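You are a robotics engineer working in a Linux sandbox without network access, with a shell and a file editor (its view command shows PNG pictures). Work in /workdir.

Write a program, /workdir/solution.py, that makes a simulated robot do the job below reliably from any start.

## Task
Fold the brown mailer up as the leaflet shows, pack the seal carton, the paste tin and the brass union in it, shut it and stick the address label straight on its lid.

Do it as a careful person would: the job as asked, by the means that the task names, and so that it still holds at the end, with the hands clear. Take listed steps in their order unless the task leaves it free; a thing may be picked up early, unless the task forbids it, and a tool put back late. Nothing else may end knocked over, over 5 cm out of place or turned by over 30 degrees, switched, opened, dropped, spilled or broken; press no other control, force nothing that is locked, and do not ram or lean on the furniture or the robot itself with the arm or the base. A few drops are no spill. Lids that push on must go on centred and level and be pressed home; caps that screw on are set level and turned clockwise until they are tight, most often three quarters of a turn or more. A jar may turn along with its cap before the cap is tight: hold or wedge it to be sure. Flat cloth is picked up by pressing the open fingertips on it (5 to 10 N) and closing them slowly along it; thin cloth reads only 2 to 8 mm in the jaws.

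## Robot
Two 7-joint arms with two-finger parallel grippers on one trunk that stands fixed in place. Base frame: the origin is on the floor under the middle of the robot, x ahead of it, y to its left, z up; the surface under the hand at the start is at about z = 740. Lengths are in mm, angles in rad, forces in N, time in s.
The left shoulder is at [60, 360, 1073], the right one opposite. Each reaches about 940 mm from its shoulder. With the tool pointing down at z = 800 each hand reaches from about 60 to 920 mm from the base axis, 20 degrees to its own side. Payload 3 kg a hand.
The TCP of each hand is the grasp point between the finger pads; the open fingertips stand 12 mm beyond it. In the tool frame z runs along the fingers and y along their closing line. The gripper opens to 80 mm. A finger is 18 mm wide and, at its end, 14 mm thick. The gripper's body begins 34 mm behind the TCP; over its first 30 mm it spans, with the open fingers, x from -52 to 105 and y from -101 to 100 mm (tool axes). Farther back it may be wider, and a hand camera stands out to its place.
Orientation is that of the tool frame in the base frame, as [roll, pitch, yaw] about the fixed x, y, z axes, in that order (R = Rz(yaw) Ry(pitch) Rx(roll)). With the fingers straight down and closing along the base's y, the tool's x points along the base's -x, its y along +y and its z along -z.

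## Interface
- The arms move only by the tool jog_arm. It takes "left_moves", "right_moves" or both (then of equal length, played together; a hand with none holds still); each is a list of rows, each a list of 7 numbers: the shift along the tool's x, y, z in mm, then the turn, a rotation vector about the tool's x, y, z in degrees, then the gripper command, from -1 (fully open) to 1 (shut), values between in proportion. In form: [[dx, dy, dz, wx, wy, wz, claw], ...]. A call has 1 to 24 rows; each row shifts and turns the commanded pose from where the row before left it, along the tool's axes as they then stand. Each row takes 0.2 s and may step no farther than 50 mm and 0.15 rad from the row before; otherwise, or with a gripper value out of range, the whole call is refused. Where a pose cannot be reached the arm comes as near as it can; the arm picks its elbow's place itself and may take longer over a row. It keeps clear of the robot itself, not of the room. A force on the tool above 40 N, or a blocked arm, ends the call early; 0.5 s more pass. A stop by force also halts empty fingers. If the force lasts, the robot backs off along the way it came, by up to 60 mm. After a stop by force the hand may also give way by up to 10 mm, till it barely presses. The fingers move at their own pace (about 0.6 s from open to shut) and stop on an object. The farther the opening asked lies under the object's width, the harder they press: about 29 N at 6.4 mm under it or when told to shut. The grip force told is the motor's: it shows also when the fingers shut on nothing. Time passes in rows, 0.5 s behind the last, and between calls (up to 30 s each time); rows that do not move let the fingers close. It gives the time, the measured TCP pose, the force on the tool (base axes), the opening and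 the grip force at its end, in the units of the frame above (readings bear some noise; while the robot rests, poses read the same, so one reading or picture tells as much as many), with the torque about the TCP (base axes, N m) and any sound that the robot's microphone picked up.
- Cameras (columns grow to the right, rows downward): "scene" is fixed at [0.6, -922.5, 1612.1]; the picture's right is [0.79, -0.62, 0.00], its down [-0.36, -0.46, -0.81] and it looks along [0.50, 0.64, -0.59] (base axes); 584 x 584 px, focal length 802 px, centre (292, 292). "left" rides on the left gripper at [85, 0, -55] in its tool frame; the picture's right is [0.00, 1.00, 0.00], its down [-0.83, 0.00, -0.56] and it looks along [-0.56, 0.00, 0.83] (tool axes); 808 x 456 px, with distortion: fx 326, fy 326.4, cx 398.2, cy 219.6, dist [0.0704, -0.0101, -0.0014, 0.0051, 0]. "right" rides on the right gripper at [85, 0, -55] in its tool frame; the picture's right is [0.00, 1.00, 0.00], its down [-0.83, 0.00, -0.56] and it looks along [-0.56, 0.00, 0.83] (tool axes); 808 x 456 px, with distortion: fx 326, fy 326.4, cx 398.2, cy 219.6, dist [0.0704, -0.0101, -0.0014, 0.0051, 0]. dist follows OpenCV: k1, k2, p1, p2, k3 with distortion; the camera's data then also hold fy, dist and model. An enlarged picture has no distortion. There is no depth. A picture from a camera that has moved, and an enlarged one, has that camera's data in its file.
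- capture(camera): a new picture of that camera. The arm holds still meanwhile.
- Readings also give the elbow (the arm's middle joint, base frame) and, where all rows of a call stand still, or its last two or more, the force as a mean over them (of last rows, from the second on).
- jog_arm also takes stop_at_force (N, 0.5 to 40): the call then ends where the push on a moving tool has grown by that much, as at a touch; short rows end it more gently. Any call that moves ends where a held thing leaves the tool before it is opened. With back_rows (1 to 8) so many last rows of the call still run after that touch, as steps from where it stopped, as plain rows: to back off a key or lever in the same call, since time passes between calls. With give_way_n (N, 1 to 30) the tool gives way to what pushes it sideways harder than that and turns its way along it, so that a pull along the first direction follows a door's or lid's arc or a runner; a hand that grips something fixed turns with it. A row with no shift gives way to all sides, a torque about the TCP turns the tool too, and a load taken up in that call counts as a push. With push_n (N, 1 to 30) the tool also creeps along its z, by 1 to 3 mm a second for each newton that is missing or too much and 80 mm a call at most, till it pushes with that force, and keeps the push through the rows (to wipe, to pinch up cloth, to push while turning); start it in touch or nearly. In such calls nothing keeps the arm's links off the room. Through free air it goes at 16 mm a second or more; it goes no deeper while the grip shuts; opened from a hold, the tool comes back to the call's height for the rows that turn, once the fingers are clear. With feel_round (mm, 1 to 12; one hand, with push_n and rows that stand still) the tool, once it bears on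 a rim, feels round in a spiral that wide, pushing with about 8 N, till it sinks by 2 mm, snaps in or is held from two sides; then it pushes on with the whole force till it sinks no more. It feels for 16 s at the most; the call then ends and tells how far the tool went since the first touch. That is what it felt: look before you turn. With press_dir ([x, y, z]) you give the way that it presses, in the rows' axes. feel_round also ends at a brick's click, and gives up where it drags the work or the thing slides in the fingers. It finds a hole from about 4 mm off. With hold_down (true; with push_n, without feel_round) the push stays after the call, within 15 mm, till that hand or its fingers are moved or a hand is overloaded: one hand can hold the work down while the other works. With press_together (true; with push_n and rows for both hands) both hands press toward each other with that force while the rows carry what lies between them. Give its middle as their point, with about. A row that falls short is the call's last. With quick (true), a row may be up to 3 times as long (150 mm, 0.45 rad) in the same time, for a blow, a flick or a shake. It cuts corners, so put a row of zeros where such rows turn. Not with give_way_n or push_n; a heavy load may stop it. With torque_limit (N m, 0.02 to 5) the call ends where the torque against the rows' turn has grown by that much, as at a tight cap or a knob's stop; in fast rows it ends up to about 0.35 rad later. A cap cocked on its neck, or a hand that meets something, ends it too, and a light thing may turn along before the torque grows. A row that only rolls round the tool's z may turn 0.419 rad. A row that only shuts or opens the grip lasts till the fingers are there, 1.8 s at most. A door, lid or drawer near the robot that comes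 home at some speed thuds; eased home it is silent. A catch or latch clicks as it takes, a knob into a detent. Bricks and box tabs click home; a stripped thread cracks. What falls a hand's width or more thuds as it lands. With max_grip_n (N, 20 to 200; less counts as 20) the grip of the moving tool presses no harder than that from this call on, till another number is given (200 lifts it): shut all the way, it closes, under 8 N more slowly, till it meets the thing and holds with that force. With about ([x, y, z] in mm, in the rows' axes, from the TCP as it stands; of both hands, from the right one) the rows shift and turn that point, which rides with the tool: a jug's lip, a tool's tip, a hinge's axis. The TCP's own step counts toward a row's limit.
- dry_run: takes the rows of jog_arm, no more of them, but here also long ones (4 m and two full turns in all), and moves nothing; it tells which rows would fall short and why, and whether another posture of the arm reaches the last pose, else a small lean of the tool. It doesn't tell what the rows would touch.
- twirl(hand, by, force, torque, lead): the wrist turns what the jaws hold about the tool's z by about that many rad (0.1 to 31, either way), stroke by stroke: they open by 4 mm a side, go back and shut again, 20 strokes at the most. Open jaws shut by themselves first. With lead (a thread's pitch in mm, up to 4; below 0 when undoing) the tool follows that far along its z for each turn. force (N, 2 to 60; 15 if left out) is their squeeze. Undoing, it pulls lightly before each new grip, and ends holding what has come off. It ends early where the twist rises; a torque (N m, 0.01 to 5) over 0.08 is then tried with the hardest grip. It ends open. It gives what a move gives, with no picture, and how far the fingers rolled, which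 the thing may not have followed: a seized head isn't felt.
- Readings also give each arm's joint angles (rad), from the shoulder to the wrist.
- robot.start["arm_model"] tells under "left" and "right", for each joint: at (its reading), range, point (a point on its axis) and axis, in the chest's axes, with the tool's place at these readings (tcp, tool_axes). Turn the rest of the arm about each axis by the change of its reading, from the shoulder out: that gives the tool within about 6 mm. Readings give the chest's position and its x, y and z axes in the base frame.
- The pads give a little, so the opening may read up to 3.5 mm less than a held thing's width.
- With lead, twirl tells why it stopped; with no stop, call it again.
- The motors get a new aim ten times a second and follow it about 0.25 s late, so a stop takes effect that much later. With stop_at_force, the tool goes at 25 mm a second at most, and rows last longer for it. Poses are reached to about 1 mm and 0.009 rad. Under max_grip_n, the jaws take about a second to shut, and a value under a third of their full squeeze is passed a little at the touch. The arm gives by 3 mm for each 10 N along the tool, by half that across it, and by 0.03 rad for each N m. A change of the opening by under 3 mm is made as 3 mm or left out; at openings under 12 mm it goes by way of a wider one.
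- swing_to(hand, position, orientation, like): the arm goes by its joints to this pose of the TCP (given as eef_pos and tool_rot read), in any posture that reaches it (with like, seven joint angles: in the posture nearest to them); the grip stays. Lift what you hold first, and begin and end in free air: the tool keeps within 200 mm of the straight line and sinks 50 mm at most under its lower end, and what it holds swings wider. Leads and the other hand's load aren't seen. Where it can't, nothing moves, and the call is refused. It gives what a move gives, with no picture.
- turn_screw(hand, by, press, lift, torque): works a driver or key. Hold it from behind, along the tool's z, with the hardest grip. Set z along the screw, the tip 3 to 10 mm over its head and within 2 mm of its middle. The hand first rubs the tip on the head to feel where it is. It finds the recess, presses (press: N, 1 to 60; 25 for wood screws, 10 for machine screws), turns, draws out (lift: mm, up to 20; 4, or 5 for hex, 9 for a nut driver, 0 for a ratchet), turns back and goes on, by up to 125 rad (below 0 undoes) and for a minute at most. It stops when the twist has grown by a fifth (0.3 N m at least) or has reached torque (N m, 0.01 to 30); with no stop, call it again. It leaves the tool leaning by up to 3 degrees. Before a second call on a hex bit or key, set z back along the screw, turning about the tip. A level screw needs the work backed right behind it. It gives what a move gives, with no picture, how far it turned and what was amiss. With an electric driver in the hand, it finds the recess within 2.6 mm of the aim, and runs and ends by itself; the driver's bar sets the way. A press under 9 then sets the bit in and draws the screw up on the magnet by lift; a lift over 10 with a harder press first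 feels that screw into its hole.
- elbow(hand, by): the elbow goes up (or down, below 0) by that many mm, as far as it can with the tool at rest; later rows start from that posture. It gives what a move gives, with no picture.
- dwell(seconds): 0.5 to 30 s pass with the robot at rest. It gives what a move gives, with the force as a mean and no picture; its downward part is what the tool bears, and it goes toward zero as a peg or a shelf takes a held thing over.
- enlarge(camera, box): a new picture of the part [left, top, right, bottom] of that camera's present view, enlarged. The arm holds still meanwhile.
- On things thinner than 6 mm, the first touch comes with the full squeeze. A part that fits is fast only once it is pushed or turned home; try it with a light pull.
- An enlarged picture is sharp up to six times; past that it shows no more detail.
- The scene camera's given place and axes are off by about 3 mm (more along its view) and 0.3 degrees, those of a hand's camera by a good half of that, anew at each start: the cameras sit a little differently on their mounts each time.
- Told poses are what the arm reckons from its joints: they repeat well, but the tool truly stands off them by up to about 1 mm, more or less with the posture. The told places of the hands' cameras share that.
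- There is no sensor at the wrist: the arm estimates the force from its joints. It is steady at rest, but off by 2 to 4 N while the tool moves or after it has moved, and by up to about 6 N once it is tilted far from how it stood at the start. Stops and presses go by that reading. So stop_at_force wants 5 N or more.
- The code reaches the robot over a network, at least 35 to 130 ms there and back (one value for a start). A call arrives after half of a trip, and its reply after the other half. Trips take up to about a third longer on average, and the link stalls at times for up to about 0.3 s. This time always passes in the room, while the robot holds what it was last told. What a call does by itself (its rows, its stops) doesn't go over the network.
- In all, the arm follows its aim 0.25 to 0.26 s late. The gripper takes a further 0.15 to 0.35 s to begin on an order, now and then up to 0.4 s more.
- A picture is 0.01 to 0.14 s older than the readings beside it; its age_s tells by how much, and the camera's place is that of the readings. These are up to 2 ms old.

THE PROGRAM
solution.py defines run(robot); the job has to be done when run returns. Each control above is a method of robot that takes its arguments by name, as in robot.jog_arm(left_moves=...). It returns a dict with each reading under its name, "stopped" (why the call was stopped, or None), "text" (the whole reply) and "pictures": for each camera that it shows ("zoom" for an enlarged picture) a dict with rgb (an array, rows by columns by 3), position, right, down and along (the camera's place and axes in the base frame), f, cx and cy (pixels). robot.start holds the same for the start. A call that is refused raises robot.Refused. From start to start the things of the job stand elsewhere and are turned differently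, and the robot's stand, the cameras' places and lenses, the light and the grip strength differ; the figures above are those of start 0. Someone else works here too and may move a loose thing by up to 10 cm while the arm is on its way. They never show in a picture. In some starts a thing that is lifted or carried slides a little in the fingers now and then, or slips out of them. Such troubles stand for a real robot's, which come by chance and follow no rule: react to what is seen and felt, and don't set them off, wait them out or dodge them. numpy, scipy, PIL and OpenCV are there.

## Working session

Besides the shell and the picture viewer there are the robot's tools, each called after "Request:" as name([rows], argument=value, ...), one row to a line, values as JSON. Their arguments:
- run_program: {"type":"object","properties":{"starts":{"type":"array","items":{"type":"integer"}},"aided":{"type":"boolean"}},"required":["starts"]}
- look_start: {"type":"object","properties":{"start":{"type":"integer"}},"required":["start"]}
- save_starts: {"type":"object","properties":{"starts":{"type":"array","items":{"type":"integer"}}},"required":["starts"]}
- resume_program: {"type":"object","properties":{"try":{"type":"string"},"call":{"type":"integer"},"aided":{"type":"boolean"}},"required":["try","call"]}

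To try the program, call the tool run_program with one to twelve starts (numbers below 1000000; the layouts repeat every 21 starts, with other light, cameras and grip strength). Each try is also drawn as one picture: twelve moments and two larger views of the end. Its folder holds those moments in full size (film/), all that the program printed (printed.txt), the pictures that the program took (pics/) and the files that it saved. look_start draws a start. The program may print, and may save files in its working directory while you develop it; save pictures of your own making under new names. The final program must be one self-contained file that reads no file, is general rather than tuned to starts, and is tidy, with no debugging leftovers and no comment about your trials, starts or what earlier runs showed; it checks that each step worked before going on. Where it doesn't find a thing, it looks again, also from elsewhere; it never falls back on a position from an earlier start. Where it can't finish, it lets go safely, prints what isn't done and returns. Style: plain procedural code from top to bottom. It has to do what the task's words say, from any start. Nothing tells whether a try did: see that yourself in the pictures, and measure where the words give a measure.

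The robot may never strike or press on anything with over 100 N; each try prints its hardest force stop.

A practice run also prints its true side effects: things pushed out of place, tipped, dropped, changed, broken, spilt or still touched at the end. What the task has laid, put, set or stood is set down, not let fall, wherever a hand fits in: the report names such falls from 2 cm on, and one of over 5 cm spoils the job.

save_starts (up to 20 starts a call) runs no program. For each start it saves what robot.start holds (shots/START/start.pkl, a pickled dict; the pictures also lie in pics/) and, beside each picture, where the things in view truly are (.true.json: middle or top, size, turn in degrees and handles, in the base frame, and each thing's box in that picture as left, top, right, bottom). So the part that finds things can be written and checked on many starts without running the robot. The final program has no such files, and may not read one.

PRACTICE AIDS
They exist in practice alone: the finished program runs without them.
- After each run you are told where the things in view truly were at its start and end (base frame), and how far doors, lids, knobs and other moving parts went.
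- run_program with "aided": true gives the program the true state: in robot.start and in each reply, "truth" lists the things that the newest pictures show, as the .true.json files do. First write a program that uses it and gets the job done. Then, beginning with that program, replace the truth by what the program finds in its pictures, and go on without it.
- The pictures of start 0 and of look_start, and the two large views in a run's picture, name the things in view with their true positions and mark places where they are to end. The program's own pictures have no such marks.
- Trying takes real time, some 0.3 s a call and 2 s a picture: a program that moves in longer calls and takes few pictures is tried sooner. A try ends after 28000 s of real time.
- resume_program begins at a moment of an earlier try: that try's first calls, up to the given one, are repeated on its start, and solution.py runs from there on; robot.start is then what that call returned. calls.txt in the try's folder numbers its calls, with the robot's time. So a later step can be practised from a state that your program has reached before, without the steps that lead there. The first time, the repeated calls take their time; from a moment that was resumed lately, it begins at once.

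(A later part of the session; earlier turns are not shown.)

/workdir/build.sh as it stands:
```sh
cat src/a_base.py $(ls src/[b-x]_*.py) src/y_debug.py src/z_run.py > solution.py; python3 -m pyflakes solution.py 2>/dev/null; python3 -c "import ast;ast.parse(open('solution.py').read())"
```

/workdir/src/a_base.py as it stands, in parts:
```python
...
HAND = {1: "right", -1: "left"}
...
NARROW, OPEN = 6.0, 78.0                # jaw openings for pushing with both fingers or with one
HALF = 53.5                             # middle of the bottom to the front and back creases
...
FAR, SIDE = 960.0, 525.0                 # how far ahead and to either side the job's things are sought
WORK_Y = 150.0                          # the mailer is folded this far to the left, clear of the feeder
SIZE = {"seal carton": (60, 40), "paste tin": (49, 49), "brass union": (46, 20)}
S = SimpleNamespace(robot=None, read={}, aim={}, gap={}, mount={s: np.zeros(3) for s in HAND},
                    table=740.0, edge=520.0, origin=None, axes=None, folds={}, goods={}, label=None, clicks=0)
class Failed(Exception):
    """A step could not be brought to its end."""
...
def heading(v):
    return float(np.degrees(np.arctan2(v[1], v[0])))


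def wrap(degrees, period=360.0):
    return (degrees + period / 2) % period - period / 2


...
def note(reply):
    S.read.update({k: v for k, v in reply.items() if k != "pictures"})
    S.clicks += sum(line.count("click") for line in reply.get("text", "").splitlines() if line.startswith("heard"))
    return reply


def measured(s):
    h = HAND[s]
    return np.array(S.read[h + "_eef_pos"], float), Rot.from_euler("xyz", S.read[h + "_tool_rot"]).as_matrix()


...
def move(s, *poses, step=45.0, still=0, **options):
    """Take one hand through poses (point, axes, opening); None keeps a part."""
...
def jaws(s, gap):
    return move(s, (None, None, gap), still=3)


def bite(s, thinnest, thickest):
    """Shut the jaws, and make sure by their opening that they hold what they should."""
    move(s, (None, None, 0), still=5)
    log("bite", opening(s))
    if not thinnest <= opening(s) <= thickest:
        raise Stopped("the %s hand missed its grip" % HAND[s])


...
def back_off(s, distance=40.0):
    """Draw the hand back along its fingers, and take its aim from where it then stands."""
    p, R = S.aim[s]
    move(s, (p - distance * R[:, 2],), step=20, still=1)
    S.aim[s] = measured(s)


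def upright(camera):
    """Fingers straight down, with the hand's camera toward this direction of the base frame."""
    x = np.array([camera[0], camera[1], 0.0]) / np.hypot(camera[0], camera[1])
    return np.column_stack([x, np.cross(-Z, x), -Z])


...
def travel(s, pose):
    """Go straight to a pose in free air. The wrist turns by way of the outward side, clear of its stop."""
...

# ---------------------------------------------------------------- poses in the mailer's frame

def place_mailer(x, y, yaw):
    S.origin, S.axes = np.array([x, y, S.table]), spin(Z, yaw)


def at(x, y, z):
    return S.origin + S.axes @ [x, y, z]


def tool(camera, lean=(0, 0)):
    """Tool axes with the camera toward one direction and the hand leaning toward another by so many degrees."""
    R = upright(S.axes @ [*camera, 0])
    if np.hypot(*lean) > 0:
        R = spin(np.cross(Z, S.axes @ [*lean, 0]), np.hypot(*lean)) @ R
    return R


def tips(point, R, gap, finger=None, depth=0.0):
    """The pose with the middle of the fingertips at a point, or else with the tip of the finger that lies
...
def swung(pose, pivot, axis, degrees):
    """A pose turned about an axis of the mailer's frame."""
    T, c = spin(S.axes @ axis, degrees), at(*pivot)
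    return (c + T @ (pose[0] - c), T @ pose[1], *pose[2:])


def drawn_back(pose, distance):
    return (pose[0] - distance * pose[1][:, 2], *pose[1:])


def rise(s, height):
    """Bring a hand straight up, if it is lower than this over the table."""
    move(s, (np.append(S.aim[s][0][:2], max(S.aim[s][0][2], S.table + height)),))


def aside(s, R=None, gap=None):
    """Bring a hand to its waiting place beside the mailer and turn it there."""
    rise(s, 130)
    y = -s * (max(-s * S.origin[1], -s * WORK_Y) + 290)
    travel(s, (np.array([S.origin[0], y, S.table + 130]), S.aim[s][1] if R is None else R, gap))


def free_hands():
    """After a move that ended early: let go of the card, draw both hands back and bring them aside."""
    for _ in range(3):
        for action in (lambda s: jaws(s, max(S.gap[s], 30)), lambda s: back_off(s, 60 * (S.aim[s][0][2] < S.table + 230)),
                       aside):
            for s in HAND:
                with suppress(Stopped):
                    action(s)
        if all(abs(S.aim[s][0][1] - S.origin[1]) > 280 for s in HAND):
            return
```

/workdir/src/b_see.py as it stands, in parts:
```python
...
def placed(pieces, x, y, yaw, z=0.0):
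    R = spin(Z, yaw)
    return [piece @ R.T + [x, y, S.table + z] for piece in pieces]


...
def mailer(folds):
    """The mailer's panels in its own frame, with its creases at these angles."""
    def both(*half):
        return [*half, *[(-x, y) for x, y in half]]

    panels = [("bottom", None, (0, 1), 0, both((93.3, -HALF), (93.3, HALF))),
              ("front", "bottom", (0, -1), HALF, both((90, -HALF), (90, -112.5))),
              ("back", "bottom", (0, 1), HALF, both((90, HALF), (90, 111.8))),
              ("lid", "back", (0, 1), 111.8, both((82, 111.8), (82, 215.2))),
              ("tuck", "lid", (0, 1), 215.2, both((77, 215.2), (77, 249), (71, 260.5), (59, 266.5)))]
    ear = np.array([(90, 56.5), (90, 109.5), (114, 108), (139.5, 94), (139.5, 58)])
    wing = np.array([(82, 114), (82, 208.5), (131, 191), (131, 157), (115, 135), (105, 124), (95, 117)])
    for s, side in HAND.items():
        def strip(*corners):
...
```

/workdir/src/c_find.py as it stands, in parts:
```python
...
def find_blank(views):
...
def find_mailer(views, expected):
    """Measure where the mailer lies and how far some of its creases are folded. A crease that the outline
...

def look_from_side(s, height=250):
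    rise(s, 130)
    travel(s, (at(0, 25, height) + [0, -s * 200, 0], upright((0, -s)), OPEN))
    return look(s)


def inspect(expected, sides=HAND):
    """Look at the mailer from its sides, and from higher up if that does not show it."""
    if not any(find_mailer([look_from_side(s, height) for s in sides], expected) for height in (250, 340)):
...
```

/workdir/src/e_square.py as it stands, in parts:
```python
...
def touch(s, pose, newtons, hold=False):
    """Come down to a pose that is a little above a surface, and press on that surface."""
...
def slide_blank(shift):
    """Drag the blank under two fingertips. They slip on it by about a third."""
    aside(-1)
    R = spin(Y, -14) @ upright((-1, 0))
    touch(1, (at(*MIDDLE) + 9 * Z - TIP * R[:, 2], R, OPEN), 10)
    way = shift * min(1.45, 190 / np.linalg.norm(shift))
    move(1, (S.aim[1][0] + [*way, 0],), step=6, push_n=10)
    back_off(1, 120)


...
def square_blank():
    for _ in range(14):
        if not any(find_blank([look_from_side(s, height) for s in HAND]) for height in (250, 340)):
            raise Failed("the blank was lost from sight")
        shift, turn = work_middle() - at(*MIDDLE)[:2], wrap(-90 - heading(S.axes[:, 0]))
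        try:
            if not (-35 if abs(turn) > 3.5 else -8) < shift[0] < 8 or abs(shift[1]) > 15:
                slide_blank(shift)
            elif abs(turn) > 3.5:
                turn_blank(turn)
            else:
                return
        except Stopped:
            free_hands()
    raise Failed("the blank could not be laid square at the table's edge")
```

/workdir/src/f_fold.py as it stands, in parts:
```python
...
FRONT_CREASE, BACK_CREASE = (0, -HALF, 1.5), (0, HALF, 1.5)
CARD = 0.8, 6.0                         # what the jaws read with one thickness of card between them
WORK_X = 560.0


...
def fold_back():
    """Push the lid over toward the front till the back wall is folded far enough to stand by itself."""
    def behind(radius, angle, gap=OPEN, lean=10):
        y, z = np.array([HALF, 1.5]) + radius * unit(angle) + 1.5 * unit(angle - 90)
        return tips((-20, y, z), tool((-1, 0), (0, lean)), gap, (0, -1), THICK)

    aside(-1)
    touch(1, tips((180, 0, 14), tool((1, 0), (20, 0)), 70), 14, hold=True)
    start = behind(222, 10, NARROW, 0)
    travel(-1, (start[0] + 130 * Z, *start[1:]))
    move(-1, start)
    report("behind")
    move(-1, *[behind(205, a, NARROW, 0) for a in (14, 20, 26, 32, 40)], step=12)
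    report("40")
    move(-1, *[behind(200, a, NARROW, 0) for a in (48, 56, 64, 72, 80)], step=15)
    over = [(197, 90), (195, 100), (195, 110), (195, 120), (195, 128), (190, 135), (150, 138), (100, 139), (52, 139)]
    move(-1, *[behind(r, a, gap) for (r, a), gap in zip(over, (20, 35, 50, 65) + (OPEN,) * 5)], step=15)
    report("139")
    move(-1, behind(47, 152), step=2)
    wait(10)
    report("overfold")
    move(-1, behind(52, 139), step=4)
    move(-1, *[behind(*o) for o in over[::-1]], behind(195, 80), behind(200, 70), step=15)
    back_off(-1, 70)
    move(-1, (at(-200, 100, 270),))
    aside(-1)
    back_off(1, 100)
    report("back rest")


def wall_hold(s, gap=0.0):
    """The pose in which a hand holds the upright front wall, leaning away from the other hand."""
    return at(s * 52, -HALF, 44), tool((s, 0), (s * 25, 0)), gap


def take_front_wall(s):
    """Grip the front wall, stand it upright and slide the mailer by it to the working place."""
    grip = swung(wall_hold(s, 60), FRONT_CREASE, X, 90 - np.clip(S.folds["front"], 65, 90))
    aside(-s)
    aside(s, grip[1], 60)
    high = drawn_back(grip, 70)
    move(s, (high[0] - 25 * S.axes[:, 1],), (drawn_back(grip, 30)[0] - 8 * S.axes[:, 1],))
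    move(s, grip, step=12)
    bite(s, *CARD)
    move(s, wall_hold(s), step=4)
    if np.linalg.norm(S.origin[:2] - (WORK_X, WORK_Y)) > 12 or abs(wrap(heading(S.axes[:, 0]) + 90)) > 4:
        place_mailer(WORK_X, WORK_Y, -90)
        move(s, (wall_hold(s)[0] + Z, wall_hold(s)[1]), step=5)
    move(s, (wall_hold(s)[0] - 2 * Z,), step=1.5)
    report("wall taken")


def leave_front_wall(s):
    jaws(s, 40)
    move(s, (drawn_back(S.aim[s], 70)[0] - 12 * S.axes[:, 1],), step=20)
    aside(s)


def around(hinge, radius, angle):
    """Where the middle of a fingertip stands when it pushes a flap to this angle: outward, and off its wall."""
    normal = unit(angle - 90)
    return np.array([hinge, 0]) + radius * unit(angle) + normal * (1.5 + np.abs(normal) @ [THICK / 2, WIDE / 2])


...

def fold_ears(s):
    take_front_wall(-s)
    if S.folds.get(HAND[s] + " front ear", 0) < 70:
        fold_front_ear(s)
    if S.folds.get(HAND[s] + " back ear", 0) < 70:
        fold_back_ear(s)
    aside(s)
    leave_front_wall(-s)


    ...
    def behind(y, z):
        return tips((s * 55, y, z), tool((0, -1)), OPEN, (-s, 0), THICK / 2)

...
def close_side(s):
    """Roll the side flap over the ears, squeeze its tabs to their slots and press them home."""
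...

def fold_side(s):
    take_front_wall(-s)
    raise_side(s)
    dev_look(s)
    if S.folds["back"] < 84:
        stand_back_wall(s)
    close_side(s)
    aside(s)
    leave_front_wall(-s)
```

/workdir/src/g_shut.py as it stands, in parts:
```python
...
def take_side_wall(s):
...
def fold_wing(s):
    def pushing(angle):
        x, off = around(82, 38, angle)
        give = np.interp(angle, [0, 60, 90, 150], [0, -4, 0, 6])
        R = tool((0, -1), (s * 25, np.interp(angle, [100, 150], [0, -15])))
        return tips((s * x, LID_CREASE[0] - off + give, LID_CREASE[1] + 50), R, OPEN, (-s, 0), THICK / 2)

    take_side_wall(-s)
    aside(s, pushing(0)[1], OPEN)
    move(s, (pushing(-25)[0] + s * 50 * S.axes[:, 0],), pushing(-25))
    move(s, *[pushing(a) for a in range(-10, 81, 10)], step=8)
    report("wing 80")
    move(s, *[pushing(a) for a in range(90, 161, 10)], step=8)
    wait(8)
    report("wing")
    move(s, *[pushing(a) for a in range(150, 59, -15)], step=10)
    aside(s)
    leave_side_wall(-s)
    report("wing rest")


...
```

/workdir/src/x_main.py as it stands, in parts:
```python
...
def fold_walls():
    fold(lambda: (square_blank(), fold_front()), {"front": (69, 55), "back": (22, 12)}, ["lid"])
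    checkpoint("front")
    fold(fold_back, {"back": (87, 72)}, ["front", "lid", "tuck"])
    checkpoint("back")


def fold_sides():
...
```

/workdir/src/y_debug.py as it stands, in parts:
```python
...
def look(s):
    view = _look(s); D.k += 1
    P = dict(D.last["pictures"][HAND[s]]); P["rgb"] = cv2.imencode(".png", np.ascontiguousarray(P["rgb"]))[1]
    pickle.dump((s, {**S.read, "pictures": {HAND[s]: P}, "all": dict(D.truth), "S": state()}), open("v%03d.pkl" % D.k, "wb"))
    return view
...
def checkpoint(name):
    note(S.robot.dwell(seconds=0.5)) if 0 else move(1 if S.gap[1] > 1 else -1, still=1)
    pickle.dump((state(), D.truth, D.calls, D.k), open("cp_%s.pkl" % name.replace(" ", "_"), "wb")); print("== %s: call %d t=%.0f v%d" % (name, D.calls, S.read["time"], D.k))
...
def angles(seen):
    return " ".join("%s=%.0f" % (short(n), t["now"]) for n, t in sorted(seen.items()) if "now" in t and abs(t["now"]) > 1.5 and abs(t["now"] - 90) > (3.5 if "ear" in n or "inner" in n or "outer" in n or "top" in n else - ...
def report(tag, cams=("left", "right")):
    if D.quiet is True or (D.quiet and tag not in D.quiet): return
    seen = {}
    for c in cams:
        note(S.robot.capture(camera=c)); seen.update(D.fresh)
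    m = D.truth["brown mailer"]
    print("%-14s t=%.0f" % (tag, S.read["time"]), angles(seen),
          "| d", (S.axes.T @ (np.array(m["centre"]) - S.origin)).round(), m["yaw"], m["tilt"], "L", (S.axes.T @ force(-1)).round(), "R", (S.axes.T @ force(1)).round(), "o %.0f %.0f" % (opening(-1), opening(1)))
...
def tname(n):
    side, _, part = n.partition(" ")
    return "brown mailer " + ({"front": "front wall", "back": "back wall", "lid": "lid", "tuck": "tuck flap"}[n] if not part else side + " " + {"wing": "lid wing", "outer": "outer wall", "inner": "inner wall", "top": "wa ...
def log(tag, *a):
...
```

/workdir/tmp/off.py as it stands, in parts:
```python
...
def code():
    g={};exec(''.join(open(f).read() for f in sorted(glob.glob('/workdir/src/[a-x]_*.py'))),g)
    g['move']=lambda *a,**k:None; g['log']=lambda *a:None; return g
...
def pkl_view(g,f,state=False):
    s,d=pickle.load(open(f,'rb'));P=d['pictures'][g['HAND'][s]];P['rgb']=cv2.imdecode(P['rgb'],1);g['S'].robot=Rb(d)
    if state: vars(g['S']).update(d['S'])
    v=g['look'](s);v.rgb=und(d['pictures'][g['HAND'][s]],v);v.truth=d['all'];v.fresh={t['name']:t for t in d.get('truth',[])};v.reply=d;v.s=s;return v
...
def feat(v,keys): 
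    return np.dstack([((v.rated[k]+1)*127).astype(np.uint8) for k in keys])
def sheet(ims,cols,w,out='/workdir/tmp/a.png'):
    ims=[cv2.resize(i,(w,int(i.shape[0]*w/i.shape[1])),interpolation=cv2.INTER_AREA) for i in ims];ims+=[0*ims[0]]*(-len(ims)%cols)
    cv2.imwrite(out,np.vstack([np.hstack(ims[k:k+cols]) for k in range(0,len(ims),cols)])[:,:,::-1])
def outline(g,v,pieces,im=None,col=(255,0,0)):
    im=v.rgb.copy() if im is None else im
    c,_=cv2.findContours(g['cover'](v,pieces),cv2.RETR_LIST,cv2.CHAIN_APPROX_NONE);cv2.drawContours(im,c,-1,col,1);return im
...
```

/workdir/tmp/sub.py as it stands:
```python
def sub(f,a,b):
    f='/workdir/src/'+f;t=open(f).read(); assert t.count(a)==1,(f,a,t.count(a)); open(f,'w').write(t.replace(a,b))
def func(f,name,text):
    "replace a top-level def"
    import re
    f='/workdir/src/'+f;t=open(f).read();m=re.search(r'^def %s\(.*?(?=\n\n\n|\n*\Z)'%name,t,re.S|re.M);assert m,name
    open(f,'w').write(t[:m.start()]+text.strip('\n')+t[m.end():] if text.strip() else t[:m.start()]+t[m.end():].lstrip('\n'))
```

```bash
cd /workdir/tmp; python3 - <<'E'
from sub import *
sub('a_base.py','''# ---------------------------------------------------------------- poses in''','''def swing(s, pose):
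    """Go by the joints to a pose in free air, in the arm's easy posture; this unwinds shoulder and wrist."""
    with suppress(S.robot.Refused):
        note(S.robot.swing_to(hand=HAND[s], position=pose[0].tolist(), like=[0.3, 0.1, 0.0, 2.3, 0.0, 0.9, -1.3],
                              orientation=Rot.from_matrix(pose[1]).as_euler("xyz").tolist()))
        S.aim[s] = measured(s)


# ---------------------------------------------------------------- poses in''')
func('a_base.py','free_hands','''
def free_hands():
    """After a move that ended early: let go of the card, draw both hands back and bring them aside."""
    for s in HAND:
        with suppress(Stopped):
            jaws(s, max(S.gap[s], 30))
    for s in 2 * sorted(HAND, key=lambda s: -S.aim[s][0][2]):
        with suppress(Stopped):
            if S.aim[s][0][2] < S.table + 110:
                back_off(s, 60)
        with suppress(Stopped):
            aside(s)
    for s in HAND:
        if S.aim[s][0][2] > S.table + 90:
            swing(s, (np.array([WORK_X, WORK_Y - s * 330, S.table + 230]), upright((0, -s))))
''')
sub('a_base.py','WORK_Y = 150.0                          # the mailer is folded this far to the left, clear of the feeder','WORK_X, WORK_Y = 560.0, 150.0           # where the mailer is folded, clear of the feeder')
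sub('f_fold.py','WORK_X = 560.0\n','')
func('c_find.py','look_from_side','''
def look_from_side(s, height=250):
    pose = at(0, 25, height) + [0, -s * 200, 0], upright((0, -s)), OPEN
    rise(s, 130)
    travel(s, pose)
    swing(s, pose)
    return look(s)
''')
func('c_find.py','inspect','''
def inspect(expected=None):
    """Look at the mailer from both sides, and again from higher up if that does not show it."""
    for height in (250, 340, 290):
        try:
            views = [look_from_side(s, height) for s in HAND]
            if find_mailer(views, expected) if expected else find_blank(views):
                return
        except Stopped:
            free_hands()
    raise Failed("the mailer was lost from sight")
''')
sub('e_square.py','''        if not any(find_blank([look_from_side(s, height) for s in HAND]) for height in (250, 340)):
            raise Failed("the blank was lost from sight")
''','''        inspect()
''')
func('f_fold.py','wall_hold','''
def wall_hold(s, gap=0.0, lean=25):
    """The pose in which a hand holds the upright front wall, leaning away from the other hand."""
    return at(s * (27 + lean), -HALF, 44), tool((s, 0), (s * lean, 0)), gap
''')
func('f_fold.py','take_front_wall','''
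def take_front_wall(s, lean=25):
    """Grip the front wall, stand it upright and hold the mailer down by it."""
    grip = swung(wall_hold(s, 64, lean), FRONT_CREASE, X, 90 - np.clip(S.folds["front"], 79, 90))
    aside(-s)
    aside(s, grip[1], 64)
    high = drawn_back(grip, 70)
    move(s, (high[0] - 25 * S.axes[:, 1],), (drawn_back(grip, 30)[0] - 12 * S.axes[:, 1],))
    move(s, grip, step=12)
    bite(s, *CARD)
    move(s, wall_hold(s, 0, lean), step=4)
    move(s, (S.aim[s][0] - 2 * Z,), step=1.5)
    report("wall taken")
''')
sub('f_fold.py','def around(','''def fetch_mailer():
    """Slide the mailer by its front wall to the working place, unless it lies there."""
    for _ in range(4):
        if np.linalg.norm(S.origin[:2] - (WORK_X, WORK_Y)) < 16 and abs(wrap(heading(S.axes[:, 0]) + 90)) < 5:
            return
        try:
            take_front_wall(1, 0)
            place_mailer(WORK_X, WORK_Y, -90)
            move(1, (S.aim[1][0] + 4 * Z,), (wall_hold(1, 0, 0)[0] + 2 * Z, wall_hold(1, 0, 0)[1]), step=6)
            move(1, wall_hold(1, 0, 0), step=1.5)
            leave_front_wall(1)
        except Stopped:
            free_hands()
        inspect({name: S.folds.get(name, 0) for name in ("front", "back", "lid")})
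    raise Failed("the mailer could not be brought to the working place")


def around(''')
sub('f_fold.py','''    aside(-1)
    touch(1, tips((180''','''    fetch_mailer()
    aside(-1)
    touch(1, tips((180''')
sub('f_fold.py','''def fold_ears(s):
''','''def fold_ears(s):
    fetch_mailer()
''')
sub('f_fold.py','''def fold_side(s):
''','''def fold_side(s):
    fetch_mailer()
''')
sub('g_shut.py','''    take_side_wall(-s)
''','''    fetch_mailer()
    take_side_wall(-s)
''')
sub('x_main.py','''    checkpoint("front")
''','''    checkpoint("front")


def fold_walls2():
''')
E
cd ..; ./res.sh 062_start15 front 'fold_walls2(); fold_sides()'
```

```text
call 210
```

Request:
resume_program(try="062_start15", call=210, aided=true)

```text
start 15: the program crashed; ended at 492 s after 118 calls; force stops 0; side effects: none; picture: runs/063_start15/film.png
truly, at the start (base frame, mm): brown mailer middle [652.0, -99.0, 741.0], turned -1.0 degrees; seal carton middle [858.0, 158.0, 748.0], turned 73.0 degrees; brown mailer inside top [652.0, -95.0, 743.0], turned -1.0 degrees; paste tin middle [510.0, 237.0, 748.0], turned 138.0 degrees; brass union middle [712.0, 218.0, 748.0], turned 166.0 degrees; address label middle [592.0, -377.0, 815.0], turned -62.0 degrees; label feeder middle [632.0, -355.0, 777.0], turned -62.0 degrees; brown mailer front wall middle [650.0, -181.0, 741.0], turned to 0.0 degrees (shut 90.0, open 0.0); brown mailer left front ear middle [537.0, -177.0, 741.0], turned to -0.0 degrees (shut 90.0, open 0.0); brown mailer tuck flap middle [658.0, 142.0, 741.0], turned to -0.0 degrees (shut 90.0, open 0.0); brown mailer left outer wall middle [529.0, -96.0, 741.0], turned to -0.0 degrees (shut 90.0, open 0.0); brown mailer left lid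 wing middle [553.0, 68.0, 741.0], turned to 0.0 degrees (shut 90.0, open 0.0); brown mailer left wall top middle [497.0, -95.0, 741.0], turned to 0.0 degrees (shut 90.0, open 0.0); brown mailer lid middle [656.0, 64.0, 741.0], turned to -0.0 degrees (shut 90.0, open 0.0); brown mailer right front ear middle [763.0, -183.0, 741.0], turned to -0.0 degrees (shut 90.0, open 0.0); brown mailer left inner wall middle [465.0, -94.0, 741.0], turned to 0.0 degrees (shut 90.0, open 0.0)
truly, at the end (base frame, mm): brown mailer middle [561.0, 157.0, 742.0], turned -90.0 degrees; seal carton middle [724.0, 484.0, 748.0], turned 73.0 degrees; brown mailer inside top [565.0, 157.0, 743.0], turned -90.0 degrees; paste tin middle [724.0, 365.0, 749.0], turned 138.0 degrees; brass union middle [828.0, 364.0, 748.0], turned 166.0 degrees; address label middle [592.0, -377.0, 815.0], turned -62.0 degrees; brown mailer left inner wall middle [562.0, 343.0, 742.0], turned to -0.0 degrees (shut 90.0, open 0.0); brown mailer right inner wall middle [561.0, -30.0, 742.0], turned to 0.1 degrees (shut 90.0, open 0.0); brown mailer left wall top middle [562.0, 312.0, 742.0], turned to -0.0 degrees (shut 90.0, open 0.0); brown mailer right wall top middle [561.0, 2.0, 742.0], turned to -0.1 degrees (shut 90.0, open 0.0); brown mailer left front ear middle [497.0, 270.0, 767.0], turned to 0.0 degrees (shut 90.0, open 0.0); brown mailer right front ear middle [496.0, 43.0, 767.0], turned to 0.0 degrees (shut 90.0, open 0.0); brown mailer left back ear middle [640.0, 270.0, 752.0], turned to 0.4 degrees (shut 90.0, open 0.0); brown mailer right back ear middle [640.0, 43.0, 752.0], turned to 0.1 degrees (shut 90.0, open 0.0); brown mailer left lid wing middle [717.0, 260.0, 785.0], turned to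 1.2 degrees (shut 90.0, open 0.0); brown mailer left outer wall middle [562.0, 279.0, 742.0], turned to 0.3 degrees (shut 90.0, open 0.0)
truly, parts that move: brown mailer front wall turns from 90 (shut) to 0 (open) degrees: 0 at the start, 0 to 116.9 on the way, 65.6 at the end; brown mailer left front ear turns from 90 (shut) to 0 (open) degrees: -0 at the start, -0 to -0 on the way, 0 at the end; brown mailer tuck flap turns from 90 (shut) to 0 (open) degrees: -0 at the start, -0 to -0 on the way, 0 at the end; brown mailer left outer wall turns from 90 (shut) to 0 (open) degrees: -0 at the start, -0 to 2.5 on the way, 0.3 at the end; brown mailer left lid wing turns from 90 (shut) to 0 (open) degrees: 0 at the start, 0 to 1.2 on the way, 1.2 at the end; brown mailer left wall top turns from 90 (shut) to 0 (open) degrees: 0 at the start, 0 to 0 on the way, -0 at the end; brown mailer lid turns from 90 (shut) to 0 (open) degrees: -0 at the start, -0.2 to 0.5 on the way, -0.2 at the end; brown mailer right front ear turns from 90 (shut) to 0 (open) degrees: -0 at the start, -0 to -0 on the way, 0 at the end
  bite t=340 2.8
  mailer t=365 [559. 150. -91.] err [-3.6 -0.8 -0.6] 0.94 f=84/66 b=0/23 lid=-0/0
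  !! left t=379  err [-5.9  4.5  0.3] ['n: row 9 (row 9: the arm is stretched; short by 8.0 mm and 0.0 rad)'] [ 0.2  1.3  0.2  0.4 -0.2  1.4 -1.3]
  mailer t=411 [561. 154. -90.] err [-0.  -0.8 -0.2] 0.96 f=68/66 lid=-2/-0 tuck flap=7/0 b=23/23
  !! left t=423  err [-7.   6.1 -2.7] ['n: row 9 (row 9: the arm is stretched; short by 9.0 mm and 0.0 rad)'] [ 0.2  1.3  0.1  0.4 -0.1  1.5 -1.3]
  mailer t=451 [562. 156. -90.] err [ 0.6 -0.4 -0.3] 0.96 f=68/66 lid=-4/-0 tuck flap=8/0 b=25/23
  !! left t=465  err [-7.9  4.9 -1.4] ['n: row 9 (row 9: the arm is stretched; short by 9.0 mm and 0.0 rad)'] [ 0.2  1.2  0.1  0.5 -0.1  1.4 -1.3]
  mailer t=492 [562. 156. -90.] err [ 1.1 -0.6 -0.1] 0.96 f=67/66 lid=-3/-0 tuck flap=4/0 b=25/23
Traceback (most recent call last):
  File "solution.py", line 1331, in run
    fold_walls2(); fold_sides()
    ~~~~~~~~~~~^^
  File "solution.py", line 1245, in fold_walls2
    fold(fold_back, {"back": (87, 72)}, ["front", "lid", "tuck"])
    ~~~~^^^^^^^^^^^^^^^^^^^^^^^^^^^^^^^^^^^^^^^^^^^^^^^^^^^^^^^^^
  File "solution.py", line 1236, in fold
    raise Failed("it did not stay folded: " + ", ".join(folds))
<run_path>.Failed: it did not stay folded: back
```

```bash
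cd /workdir; ls runs/063_start15/*.pkl | head -4; cat > tmp/v7.py <<'E'
from off import *
g=code();S=g['S'];globals().update({k:v for k,v in g.items() if not k.startswith('__')});g['log']=print
run,k=sys.argv[1],int(sys.argv[2]);exp=eval(sys.argv[3])
V=[pkl_view(g,f'/workdir/runs/{run}/v{j:03d}.pkl',True) for j in (k,k+1)]
m=V[-1].truth['brown mailer'];print(S.origin,S.folds,m['centre'],m['yaw'],{n[13:]:t['now'] for v in V for n,t in v.fresh.items() if abs(t.get('now',0))>3})
find_mailer(V,exp)
P=placed(mailer(S.folds),*S.origin[:2],heading(S.axes[:,0]))
sheet([x for v in V for x in (outline(g,v,P),feat(v,('card','yellow','blue')))],2,540)
E
cd tmp; python3 v7.py 063_start15 24 "dict(front=73,back=21,lid=2)"
```

```text
runs/063_start15/v024.pkl
runs/063_start15/v025.pkl
runs/063_start15/v026.pkl
runs/063_start15/v027.pkl
[560. 150. 740.] {'lid': np.float64(2.433356447781033), 'front': np.float64(72.80797974038876), 'back': np.float64(20.588889811225407)} [563.0, 151.0, 763.0] -90.0 {}
mailer [559.4 150.2 -90.6] 0.9435670394193163 {'front': np.float64(84.48508170286382), 'back': np.float64(0.1933027208158209), 'lid': np.float64(-0.45531889940847126)}
```

```bash
cd /workdir/tmp
python3 - <<'E'
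from sub import *
sub('b_see.py','("bottom", None, (0, 1), 0, both','("bottom", None, (0, -1), -HALF, both')
sub('b_see.py','''"""The mailer's panels in its own frame, with its creases at these angles."""''','''"""The mailer's panels in its own frame, with its creases at these angles. The bottom's own angle is how
    far the mailer has rocked back onto its lid."""''')
sub('f_fold.py','def fetch_mailer():','def fetch_mailer(x=WORK_X):')
sub('f_fold.py','S.origin[:2] - (WORK_X, WORK_Y)) < 16','S.origin[:2] - (x, WORK_Y)) < 16')
sub('f_fold.py','place_mailer(WORK_X, WORK_Y, -90)','place_mailer(x, WORK_Y, -90)')
sub('f_fold.py','for name in ("front", "back", "lid")})','for name in ("bottom", "front", "back", "lid")})')
sub('f_fold.py','''    fetch_mailer()
    aside(-1)
    touch(1, tips((180''','''    fetch_mailer(min(S.edge + 72, 532))
    aside(-1)
    touch(1, tips((180''')
sub('f_fold.py','start = behind(222, 10, NARROW, 0)','start = behind(222, 10, NARROW, -3)')
sub('f_fold.py','behind(205, a, NARROW, 0)','behind(205, a, NARROW, -3)')
sub('x_main.py','(22, 12)}, ["lid"])','(22, 12)}, ["bottom", "lid"])')
sub('x_main.py','["front", "lid", "tuck"])','["bottom", "front", "lid", "tuck"])')
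sub('y_debug.py','"tuck": "tuck flap"}[n]','"tuck": "tuck flap", "bottom": "bottom"}[n]')
E
python3 v7.py 063_start15 24 "dict(bottom=0,front=73,back=21,lid=2)" | tail -1; cd ..;  ./res.sh 062_start15 front 'fold_walls2(); fold_sides()'
```

```text
mailer [559.4 150.  -90.6] 0.9668562304815778 {'bottom': np.float64(21.515775207350355), 'front': np.float64(68.65283705982839), 'back': np.float64(21.30413594140683), 'lid': np.float64(0.18030917532462692)}
call 210
```

Request:
resume_program(try="062_start15", call=210, aided=true)

```text
start 15: the program crashed; ended at 771 s after 258 calls; force stops 0; side effects: none; picture: runs/064_start15/film.png
truly, at the start (base frame, mm): brown mailer middle [652.0, -99.0, 741.0], turned -1.0 degrees; seal carton middle [858.0, 158.0, 748.0], turned 73.0 degrees; brown mailer inside top [652.0, -95.0, 743.0], turned -1.0 degrees; paste tin middle [510.0, 237.0, 748.0], turned 138.0 degrees; brass union middle [712.0, 218.0, 748.0], turned 166.0 degrees; address label middle [592.0, -377.0, 815.0], turned -62.0 degrees; label feeder middle [632.0, -355.0, 777.0], turned -62.0 degrees; brown mailer front wall middle [650.0, -181.0, 741.0], turned to 0.0 degrees (shut 90.0, open 0.0); brown mailer left front ear middle [537.0, -177.0, 741.0], turned to -0.0 degrees (shut 90.0, open 0.0); brown mailer tuck flap middle [658.0, 142.0, 741.0], turned to -0.0 degrees (shut 90.0, open 0.0); brown mailer left outer wall middle [529.0, -96.0, 741.0], turned to -0.0 degrees (shut 90.0, open 0.0); brown mailer left lid wing middle [553.0, 68.0, 741.0], turned to 0.0 degrees (shut 90.0, open 0.0); brown mailer left wall top middle [497.0, -95.0, 741.0], turned to 0.0 degrees (shut 90.0, open 0.0); brown mailer lid middle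 [656.0, 64.0, 741.0], turned to -0.0 degrees (shut 90.0, open 0.0); brown mailer right front ear middle [763.0, -183.0, 741.0], turned to -0.0 degrees (shut 90.0, open 0.0); brown mailer left inner wall middle [465.0, -94.0, 741.0], turned to 0.0 degrees (shut 90.0, open 0.0)
truly, at the end (base frame, mm): brown mailer middle [452.0, -41.0, 794.0], turned -63.0 degrees; seal carton middle [724.0, 484.0, 748.0], turned 73.0 degrees; brown mailer inside top [454.0, -40.0, 790.0], turned -63.0 degrees; paste tin middle [724.0, 365.0, 749.0], turned 138.0 degrees; brass union middle [828.0, 364.0, 748.0], turned 166.0 degrees; address label middle [592.0, -377.0, 815.0], turned -62.0 degrees; brown mailer front wall middle [464.0, -36.0, 862.0], turned to 68.4 degrees (shut 90.0, open 0.0); brown mailer right front ear middle [515.0, -112.0, 842.0], turned to 87.0 degrees (shut 90.0, open 0.0); brown mailer right inner wall middle [563.0, -105.0, 809.0], turned to 26.2 degrees (shut 90.0, open 0.0); brown mailer right wall top middle [552.0, -134.0, 804.0], turned to 57.4 degrees (shut 90.0, open 0.0); brown mailer right outer wall middle [522.0, -131.0, 799.0], turned to 52.5 degrees (shut 90.0, open 0.0); brown mailer left front ear middle [436.0, 48.0, 842.0], turned to 96.3 degrees (shut 90.0, open 0.0); brown mailer right back ear middle [527.0, -105.0, 765.0], turned to 88.0 degrees (shut 90.0, open 0.0); brown mailer right lid wing middle [607.0, -80.0, 742.0], turned to 0.1 degrees (shut 90.0, open 0.0); brown mailer lid middle [561.0, 12.0, 742.0], turned to -0.2 degrees (shut 90.0, open 0.0); brown mailer tuck flap middle [630.0, 47.0, 742.0], turned to 1.2 degrees (shut 90.0, open 0.0)
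truly, parts that move: brown mailer front wall turns from 90 (shut) to 0 (open) degrees: 0 at the start, 0 to 90.3 on the way, 68.4 at the end; brown mailer left front ear turns from 90 (shut) to 0 (open) degrees: -0 at the start, -0 to 164 on the way, 96.3 at the end; brown mailer tuck flap turns from 90 (shut) to 0 (open) degrees: -0 at the start, -0 to 3.1 on the way, 1.2 at the end; brown mailer left outer wall turns from 90 (shut) to 0 (open) degrees: -0 at the start, -0 to 0.3 on the way, 0.1 at the end; brown mailer left lid wing turns from 90 (shut) to 0 (open) degrees: 0 at the start, 0 to 1.2 on the way, 1.1 at the end; brown mailer left wall top turns from 90 (shut) to 0 (open) degrees: 0 at the start, -0.1 to 0 on the way, -0 at the end; brown mailer lid turns from 90 (shut) to 0 (open) degrees: -0 at the start, -0.5 to 9.9 on the way, -0.2 at the end; brown mailer right front ear turns from 90 (shut) to 0 (open) degrees: -0 at the start, -0 to 157.7 on the way, 87 at the end
  mailer t=392 [498. 144. -89.] err [ 0.7 -0.5 -0.5] 0.88 bottom=-0/999 f=73/67 lid=5/2 tuck flap=-2/1 b=85/87
== back: call 243 t=395 v25
  bite t=405 2.8
  mailer t=427 [559. 150. -90.] err [ 1.4 -1.4  0.1] 0.88 bottom=0/999 f=69/67 b=83/81 lid=-1/0
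  bite t=439 2.9
  !! left t=519  err [-16.5  56.5 -75.6] ['n: row 5 (row 5: joint 5, 6 at its end (1 is at the shoulder); short by 7.0 mm and 0.07 rad)'] [-0.4  0.4  0.4  1.9  2.9 -0.6 -3.6]
  mailer t=545 [563. 149. -90.] err [ 0.6 -0.9  0.3] 0.88 f=69/67 b=73/75 lid=4/-0 LfE=101/97 LbE=98/93
== ears-1: call 334 t=547 v30
  bite t=559 2.9
  mailer t=644 [563. 150. -90.] err [ 0.3 -0.5 -0.1] 0.83 f=70/67 b=69/74 lid=9/-0 RfE=100/93 RbE=98/95
== ears1: call 381 t=646 v32
  bite t=658 2.9
  raised: b=75 f=90 LfE=97 RbE=95 d [0. 1. 2.] -91.0
  !! right t=724  err [ 0.2 -0.4  5.7] ['an: row 1 (row 1: the arm would meet the other arm; short by 2.0 mm and 0.052 rad)'] [ 1.   0.8 -0.3  1.7  0.3  0.7  0.6]
  mailer t=753 [ 502.  -91. -101.] err [ 49.7 -49.8 -38.1] 0.70 f=70/68 b=70/78 lid=10/-0 Router=86/52 Rtop=90/57 Rinner=90/26
  mailer t=762 [511. -82. -98.] err [ 58.6 -40.7 -34.5] 0.67 f=69/68 b=70/78 lid=10/-0 Router=114/52 Rtop=0/57 Rinner=-3/26
  mailer t=771 [507. -87. -99.] err [ 54.8 -45.9 -35.6] 0.70 f=69/68 b=70/78 lid=10/-0 Router=115/52 Rtop=0/57 Rinner=0/26
Traceback (most recent call last):
  File "solution.py", line 1332, in run
    fold_walls2(); fold_sides()
                   ~~~~~~~~~~^^
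  File "solution.py", line 1256, in fold_sides
    fold(lambda: fold_side(s), {HAND[s] + " outer": (90, 82), HAND[s] + " top": (90, 45), HAND[s] + " inner": (90, 45)},
    ~~~~^^^^^^^^^^^^^^^^^^^^^^^^^^^^^^^^^^^^^^^^^^^^^^^^^^^^^^^^^^^^^^^^^^^^^^^^^^^^^^^^^^^^^^^^^^^^^^^^^^^^^^^^^^^^^^^^
  File "solution.py", line 1234, in fold
    inspect({**{name: S.folds.get(name, 0) for name in others}, **{name: folds[name][0] for name in folds}})
    ~~~~~~~^^^^^^^^^^^^^^^^^^^^^^^^^^^^^^^^^^^^^^^^^^^^^^^^^^^^^^^^^^^^^^^^^^^^^^^^^^^^^^^^^^^^^^^^^^^^^^^^^
  File "solution.py", line 548, in inspect
    raise Failed("the mailer was lost from sight")
<run_path>.Failed: the mailer was lost from sight
```

```bash
cd /workdir
awk '($1>494 && $1<521) || ($1>700 && $1<745)' runs/064_start15/joints.txt | cut -c1-125; echo; awk '$1>425 && $1<432' runs/041_start5/joints.txt | cut -c1-125; tail -4 runs/040_start5/joints.txt; cd tmp; python3 v7.py 064_start15 31 "{'front':69,'back':73,'lid':4,'right front ear':94,'right back ear':94}" | tail -1
```

```text
498.9 [ 0.5  0.6 -0.1  2.   2.2 -0.1 -1.8] [ 0.6  0.7  0.2  2.   0.8  0.2 -1.6] [-0.8  0.9 -0.6] [0.  0.4 5.8]
501.6 [ 0.5  0.6 -0.2  2.1  2.2 -0.  -1.9] [ 0.6  0.7  0.2  2.   0.8  0.2 -1.6] [-0.1 -0.8 -3.4] [0.  1.  5.3]
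503.4 [ 0.2  0.3  0.1  2.3  2.  -0.2 -1.7] [ 0.6  0.7  0.2  2.   0.8  0.2 -1.6] [ 0.2  1.  -2. ] [0.  1.4 5.9]
504.4 [-0.1  0.3  0.4  2.3  2.  -0.3 -1.8] [ 0.6  0.7  0.2  2.   0.8  0.2 -1.6] [-0.6  0.4 -2.7] [-1.  -0.1  6.9]
505.6 [-0.8  0.4  0.8  2.2  2.2 -0.3 -2.3] [ 0.6  0.7  0.2  2.   0.8  0.2 -1.6] [ 1.2 -0.4 -3. ] [-1.  -0.2  7.5]
508.3 [-0.7  0.4  0.8  2.2  2.2 -0.3 -2.3] [ 0.6  0.7  0.2  2.   0.8  0.2 -1.6] [ 1.  -0.7 -2.6] [-0.3  0.9  2.1]
509.7 [-0.7  0.4  0.8  2.2  2.2 -0.3 -2.3] [ 0.6  0.5  0.2  2.1  0.8  0.3 -1.5] [ 1.2 -0.7 -2.7] [1.2 0.6 2.8]
510.6 [-0.7  0.4  0.8  2.2  2.2 -0.3 -2.3] [ 0.6  0.4  0.2  2.2  0.7  0.3 -1.5] [ 0.9  0.  -2.2] [2.2 0.3 1.9]
512.2 [-0.7  0.4  0.8  2.2  2.2 -0.3 -2.3] [ 0.3  0.3  0.1  2.3  0.8  0.5 -1.9] [ 0.5 -0.3 -2. ] [-0.6  1.3  0.6]
513.1 [-0.7  0.4  0.8  2.2  2.2 -0.3 -2.3] [ 0.3  0.3  0.1  2.3  0.8  0.5 -1.9] [ 0.4  0.1 -1.8] [0.4 0.5 0.7]
514.6 [-0.7  0.4  0.8  2.2  2.2 -0.3 -2.3] [ 0.6  0.3 -0.1  1.9  0.   0.9 -1. ] [ 0.6  0.  -1.4] [1.  0.8 0.3]
515.6 [-0.7  0.4  0.8  2.2  2.2 -0.3 -2.3] [ 0.5  0.3  0.   1.9 -0.   0.9 -1. ] [ 0.2 -0.5 -1.9] [1.2 1.1 0.9]
516.4 [-0.7  0.4  0.8  2.2  2.2 -0.3 -2.3] [ 0.5  0.3  0.   1.9  0.   0.9 -1. ] [ 0.5 -0.7 -1.3] [1.7 1.4 1.3]
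517.5 [-0.7  0.4  0.8  2.2  2.2 -0.3 -2.3] [ 0.5  0.3  0.   1.9  0.   0.9 -1. ] [ 0.6 -0.7 -1.6] [1.7 1.3 1.3]
519.4 [-0.4  0.4  0.4  1.9  2.9 -0.6 -3.6] [ 0.5  0.3  0.   1.9  0.   0.9 -1. ] [-0.2 -1.6 -1.7] [1.1 1.8 0.9]
520.9 [-0.4  0.4  0.4  1.9  2.9 -0.6 -3.6] [ 0.5  0.3  0.   1.9  0.   0.9 -1. ] [-0.4 -1.8 -1.4] [1.1 1.7 1. ]
701.6 [ 0.2  0.4  0.1  2.4  1.1  0.4 -2.3] [ 0.6  0.1 -0.2  2.2  0.   0.9  0.4] [-1.1  0.3  7.3] [ 1.8 -0.5  2.8]
703.2 [ 0.2  0.4  0.1  2.4  1.1  0.4 -2.3] [ 0.6  0.1 -0.2  2.2  0.   0.9  0.4] [-1.2  0.   7.4] [ 1.7 -0.5  2.8]
704.6 [ 0.2  0.4  0.1  2.4  1.1  0.4 -2.3] [ 0.5  0.3 -0.1  2.3  0.8  0.6 -0.3] [-0.8 -0.6  7. ] [0.  0.6 1.8]
706.1 [ 0.2  0.4  0.1  2.4  1.1  0.4 -2.3] [ 0.4  0.5 -0.   2.2  1.   0.4 -0.5] [-1.5 -1.2  7.3] [0.8 0.7 2.8]
711.5 [ 0.2  0.4  0.1  2.4  1.1  0.4 -2.3] [ 0.7  0.6 -0.1  1.9  0.8  0.5  0. ] [-1.1  1.5  7.8] [ 0.6 -0.3  2.5]
712.4 [ 0.2  0.4  0.1  2.4  1.1  0.4 -2.3] [ 0.7  0.6 -0.1  1.9  0.8  0.5  0. ] [-1.6  1.5  7.5] [ 1.1 -1.7  2.5]
713.8 [ 0.2  0.4  0.1  2.4  1.1  0.4 -2.3] [ 0.7  0.7  0.   1.9  0.9  0.4 -0.1] [-1.4  1.2  8.1] [-2.3 -0.7  3.9]
715.1 [ 0.2  0.4  0.1  2.4  1.1  0.4 -2.3] [ 0.7  0.7  0.   1.9  0.9  0.4 -0.1] [-0.6  1.6  7. ] [-0.5  0.3  3.8]
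716.7 [ 0.2  0.4  0.1  2.4  1.1  0.4 -2.3] [ 0.7  0.7 -0.   1.9  0.8  0.4  0. ] [-1.   0.7  7.4] [ 1.6 -0.5  3.1]
717.7 [ 0.2  0.4  0.1  2.4  1.1  0.4 -2.3] [ 0.8  0.7 -0.1  1.9  0.7  0.5  0.1] [-1.3  1.2  7.3] [ 0.3 -0.3  3.9]
719.3 [ 0.2  0.4  0.1  2.4  1.1  0.4 -2.3] [ 0.8  0.7 -0.1  1.9  0.7  0.5  0.2] [-1.1  1.   7.2] [ 0.1 -0.4  3.9]
720.3 [ 0.2  0.4  0.1  2.4  1.1  0.4 -2.3] [ 0.9  0.7 -0.2  1.8  0.5  0.5  0.3] [-0.5  0.5  7.2] [-1.   0.4  3.8]
722.1 [ 0.2  0.4  0.1  2.4  1.1  0.4 -2.3] [ 1.   0.8 -0.3  1.8  0.3  0.7  0.5] [-0.7  1.2  6.8] [ 3.2 -0.4  4.1]
723.5 [ 0.2  0.4  0.1  2.4  1.1  0.4 -2.3] [ 1.   0.8 -0.3  1.7  0.3  0.7  0.6] [-0.7  1.1  6.8] [ 0.6 -1.6  4. ]
725.7 [ 0.2  0.4  0.1  2.4  1.1  0.4 -2.3] [ 1.   0.8 -0.3  1.7  0.3  0.7  0.6] [-1.2  0.8  7.3] [2.  2.2 2.1]
728.4 [ 0.2  0.4  0.1  2.4  1.1  0.4 -2.3] [ 1.   0.8 -0.3  1.7  0.3  0.7  0.6] [-0.1 -0.6 -1.1] [2.  0.9 2.4]
729.8 [ 0.2  0.2  0.   2.5  1.   0.5 -2.2] [ 1.   0.8 -0.3  1.7  0.3  0.7  0.6] [-1.9  1.7 -2. ] [1.7 0.2 1.9]
730.7 [ 0.2  0.1  0.   2.5  0.9  0.6 -2.1] [ 1.   0.8 -0.3  1.7  0.3  0.7  0.6] [-0.1 -0.7 -3.4] [1.9 1.3 1. ]
732.3 [-0.1  0.3 -0.2  2.2  0.7  0.8 -2.3] [ 1.   0.8 -0.3  1.7  0.3  0.7  0.6] [-1.  -0.4 -2. ] [1.2 0.6 1.9]
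734.0 [-0.1  0.3 -0.2  2.3  0.7  0.8 -2.3] [ 1.   0.7 -0.3  1.8  0.2  0.8  0.6] [-0.6  0.7 -2. ] [1.9 1.1 1.2]
734.8 [-0.1  0.3 -0.2  2.3  0.7  0.8 -2.3] [ 1.   0.6 -0.3  1.8  0.2  0.8  0.6] [ 0.1  0.5 -2.6] [ 1.3 -0.3  0.6]
736.5 [-0.1  0.3 -0.2  2.3  0.7  0.8 -2.3] [ 0.8  0.4 -0.4  2.2  0.2  0.6  0.3] [-0.6  0.3 -1.9] [1.4 0.5 0.8]
737.3 [-0.1  0.3 -0.2  2.3  0.7  0.8 -2.3] [ 0.8  0.4 -0.4  2.2  0.2  0.6  0.3] [-1.   0.6 -2. ] [0.6 0.8 1.7]
738.2 [-0.1  0.3 -0.2  2.3  0.7  0.8 -2.3] [ 0.8  0.4 -0.4  2.2  0.2  0.6  0.3] [-1.   0.6 -1.9] [0.6 0.8 1.8]
739.0 [-0.1  0.3 -0.2  2.3  0.7  0.8 -2.3] [ 0.8  0.4 -0.4  2.2  0.2  0.6  0.3] [-0.9  0.6 -2. ] [0.7 0.8 1.7]
739.9 [-0.1  0.3 -0.2  2.3  0.7  0.8 -2.3] [ 0.8  0.4 -0.4  2.2  0.2  0.6  0.3] [-1.   0.5 -1.7] [0.7 0.9 1.7]
742.7 [-0.1  0.3 -0.2  2.3  0.7  0.8 -2.3] [ 0.4  0.1 -0.1  2.2  0.   0.8 -1.2] [-0.1  0.2 -2. ] [0.7 1.9 1.1]
744.5 [-0.1  0.  -0.1  2.3  0.   0.8 -1.8] [ 0.4  0.1 -0.1  2.2  0.   0.8 -1.2] [-1.5 -0.8 -2.2] [0.4 1.5 1.6]

425.7 [-0.1  0.2  0.3  2.5  0.9  0.5 -2.2] [ 0.3  0.3  0.1  2.2 -0.1  0.6  0.5]
426.5 [-0.1  0.1  0.3  2.5  0.8  0.5 -2.1] [ 0.3  0.3  0.1  2.2 -0.1  0.6  0.5]
428.1 [-0.3  0.3  0.1  2.3  0.6  0.8 -2.3] [ 0.3  0.3  0.1  2.2 -0.1  0.6  0.5]
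401.0 [-0.   0.4  0.3  2.4  1.   0.3 -2.2] [ 0.9  0.8 -0.1  1.7  0.   0.8  0.7]
403.1 [-0.   0.4  0.3  2.4  1.   0.3 -2.2] [ 0.9  0.8 -0.1  1.7  0.   0.7  0.7]
406.0 [-0.   0.4  0.3  2.4  1.   0.3 -2.2] [ 0.8  0.8 -0.1  1.7  0.   0.7  0.7]
407.8 [-0.   0.4  0.3  2.4  1.   0.3 -2.2] [ 0.7  0.7  0.1  1.7 -0.2  0.9  0.9]
mailer [563.3 150.8 -90.1] 0.8339622527822839 {'front': np.float64(70.4966359318593), 'back': np.float64(69.21996943287643), 'lid': np.float64(9.378225860831853), 'right front ear': np.float64(99.28623404644226), 'right back ear': np.float64(97.0582646583068)}
```

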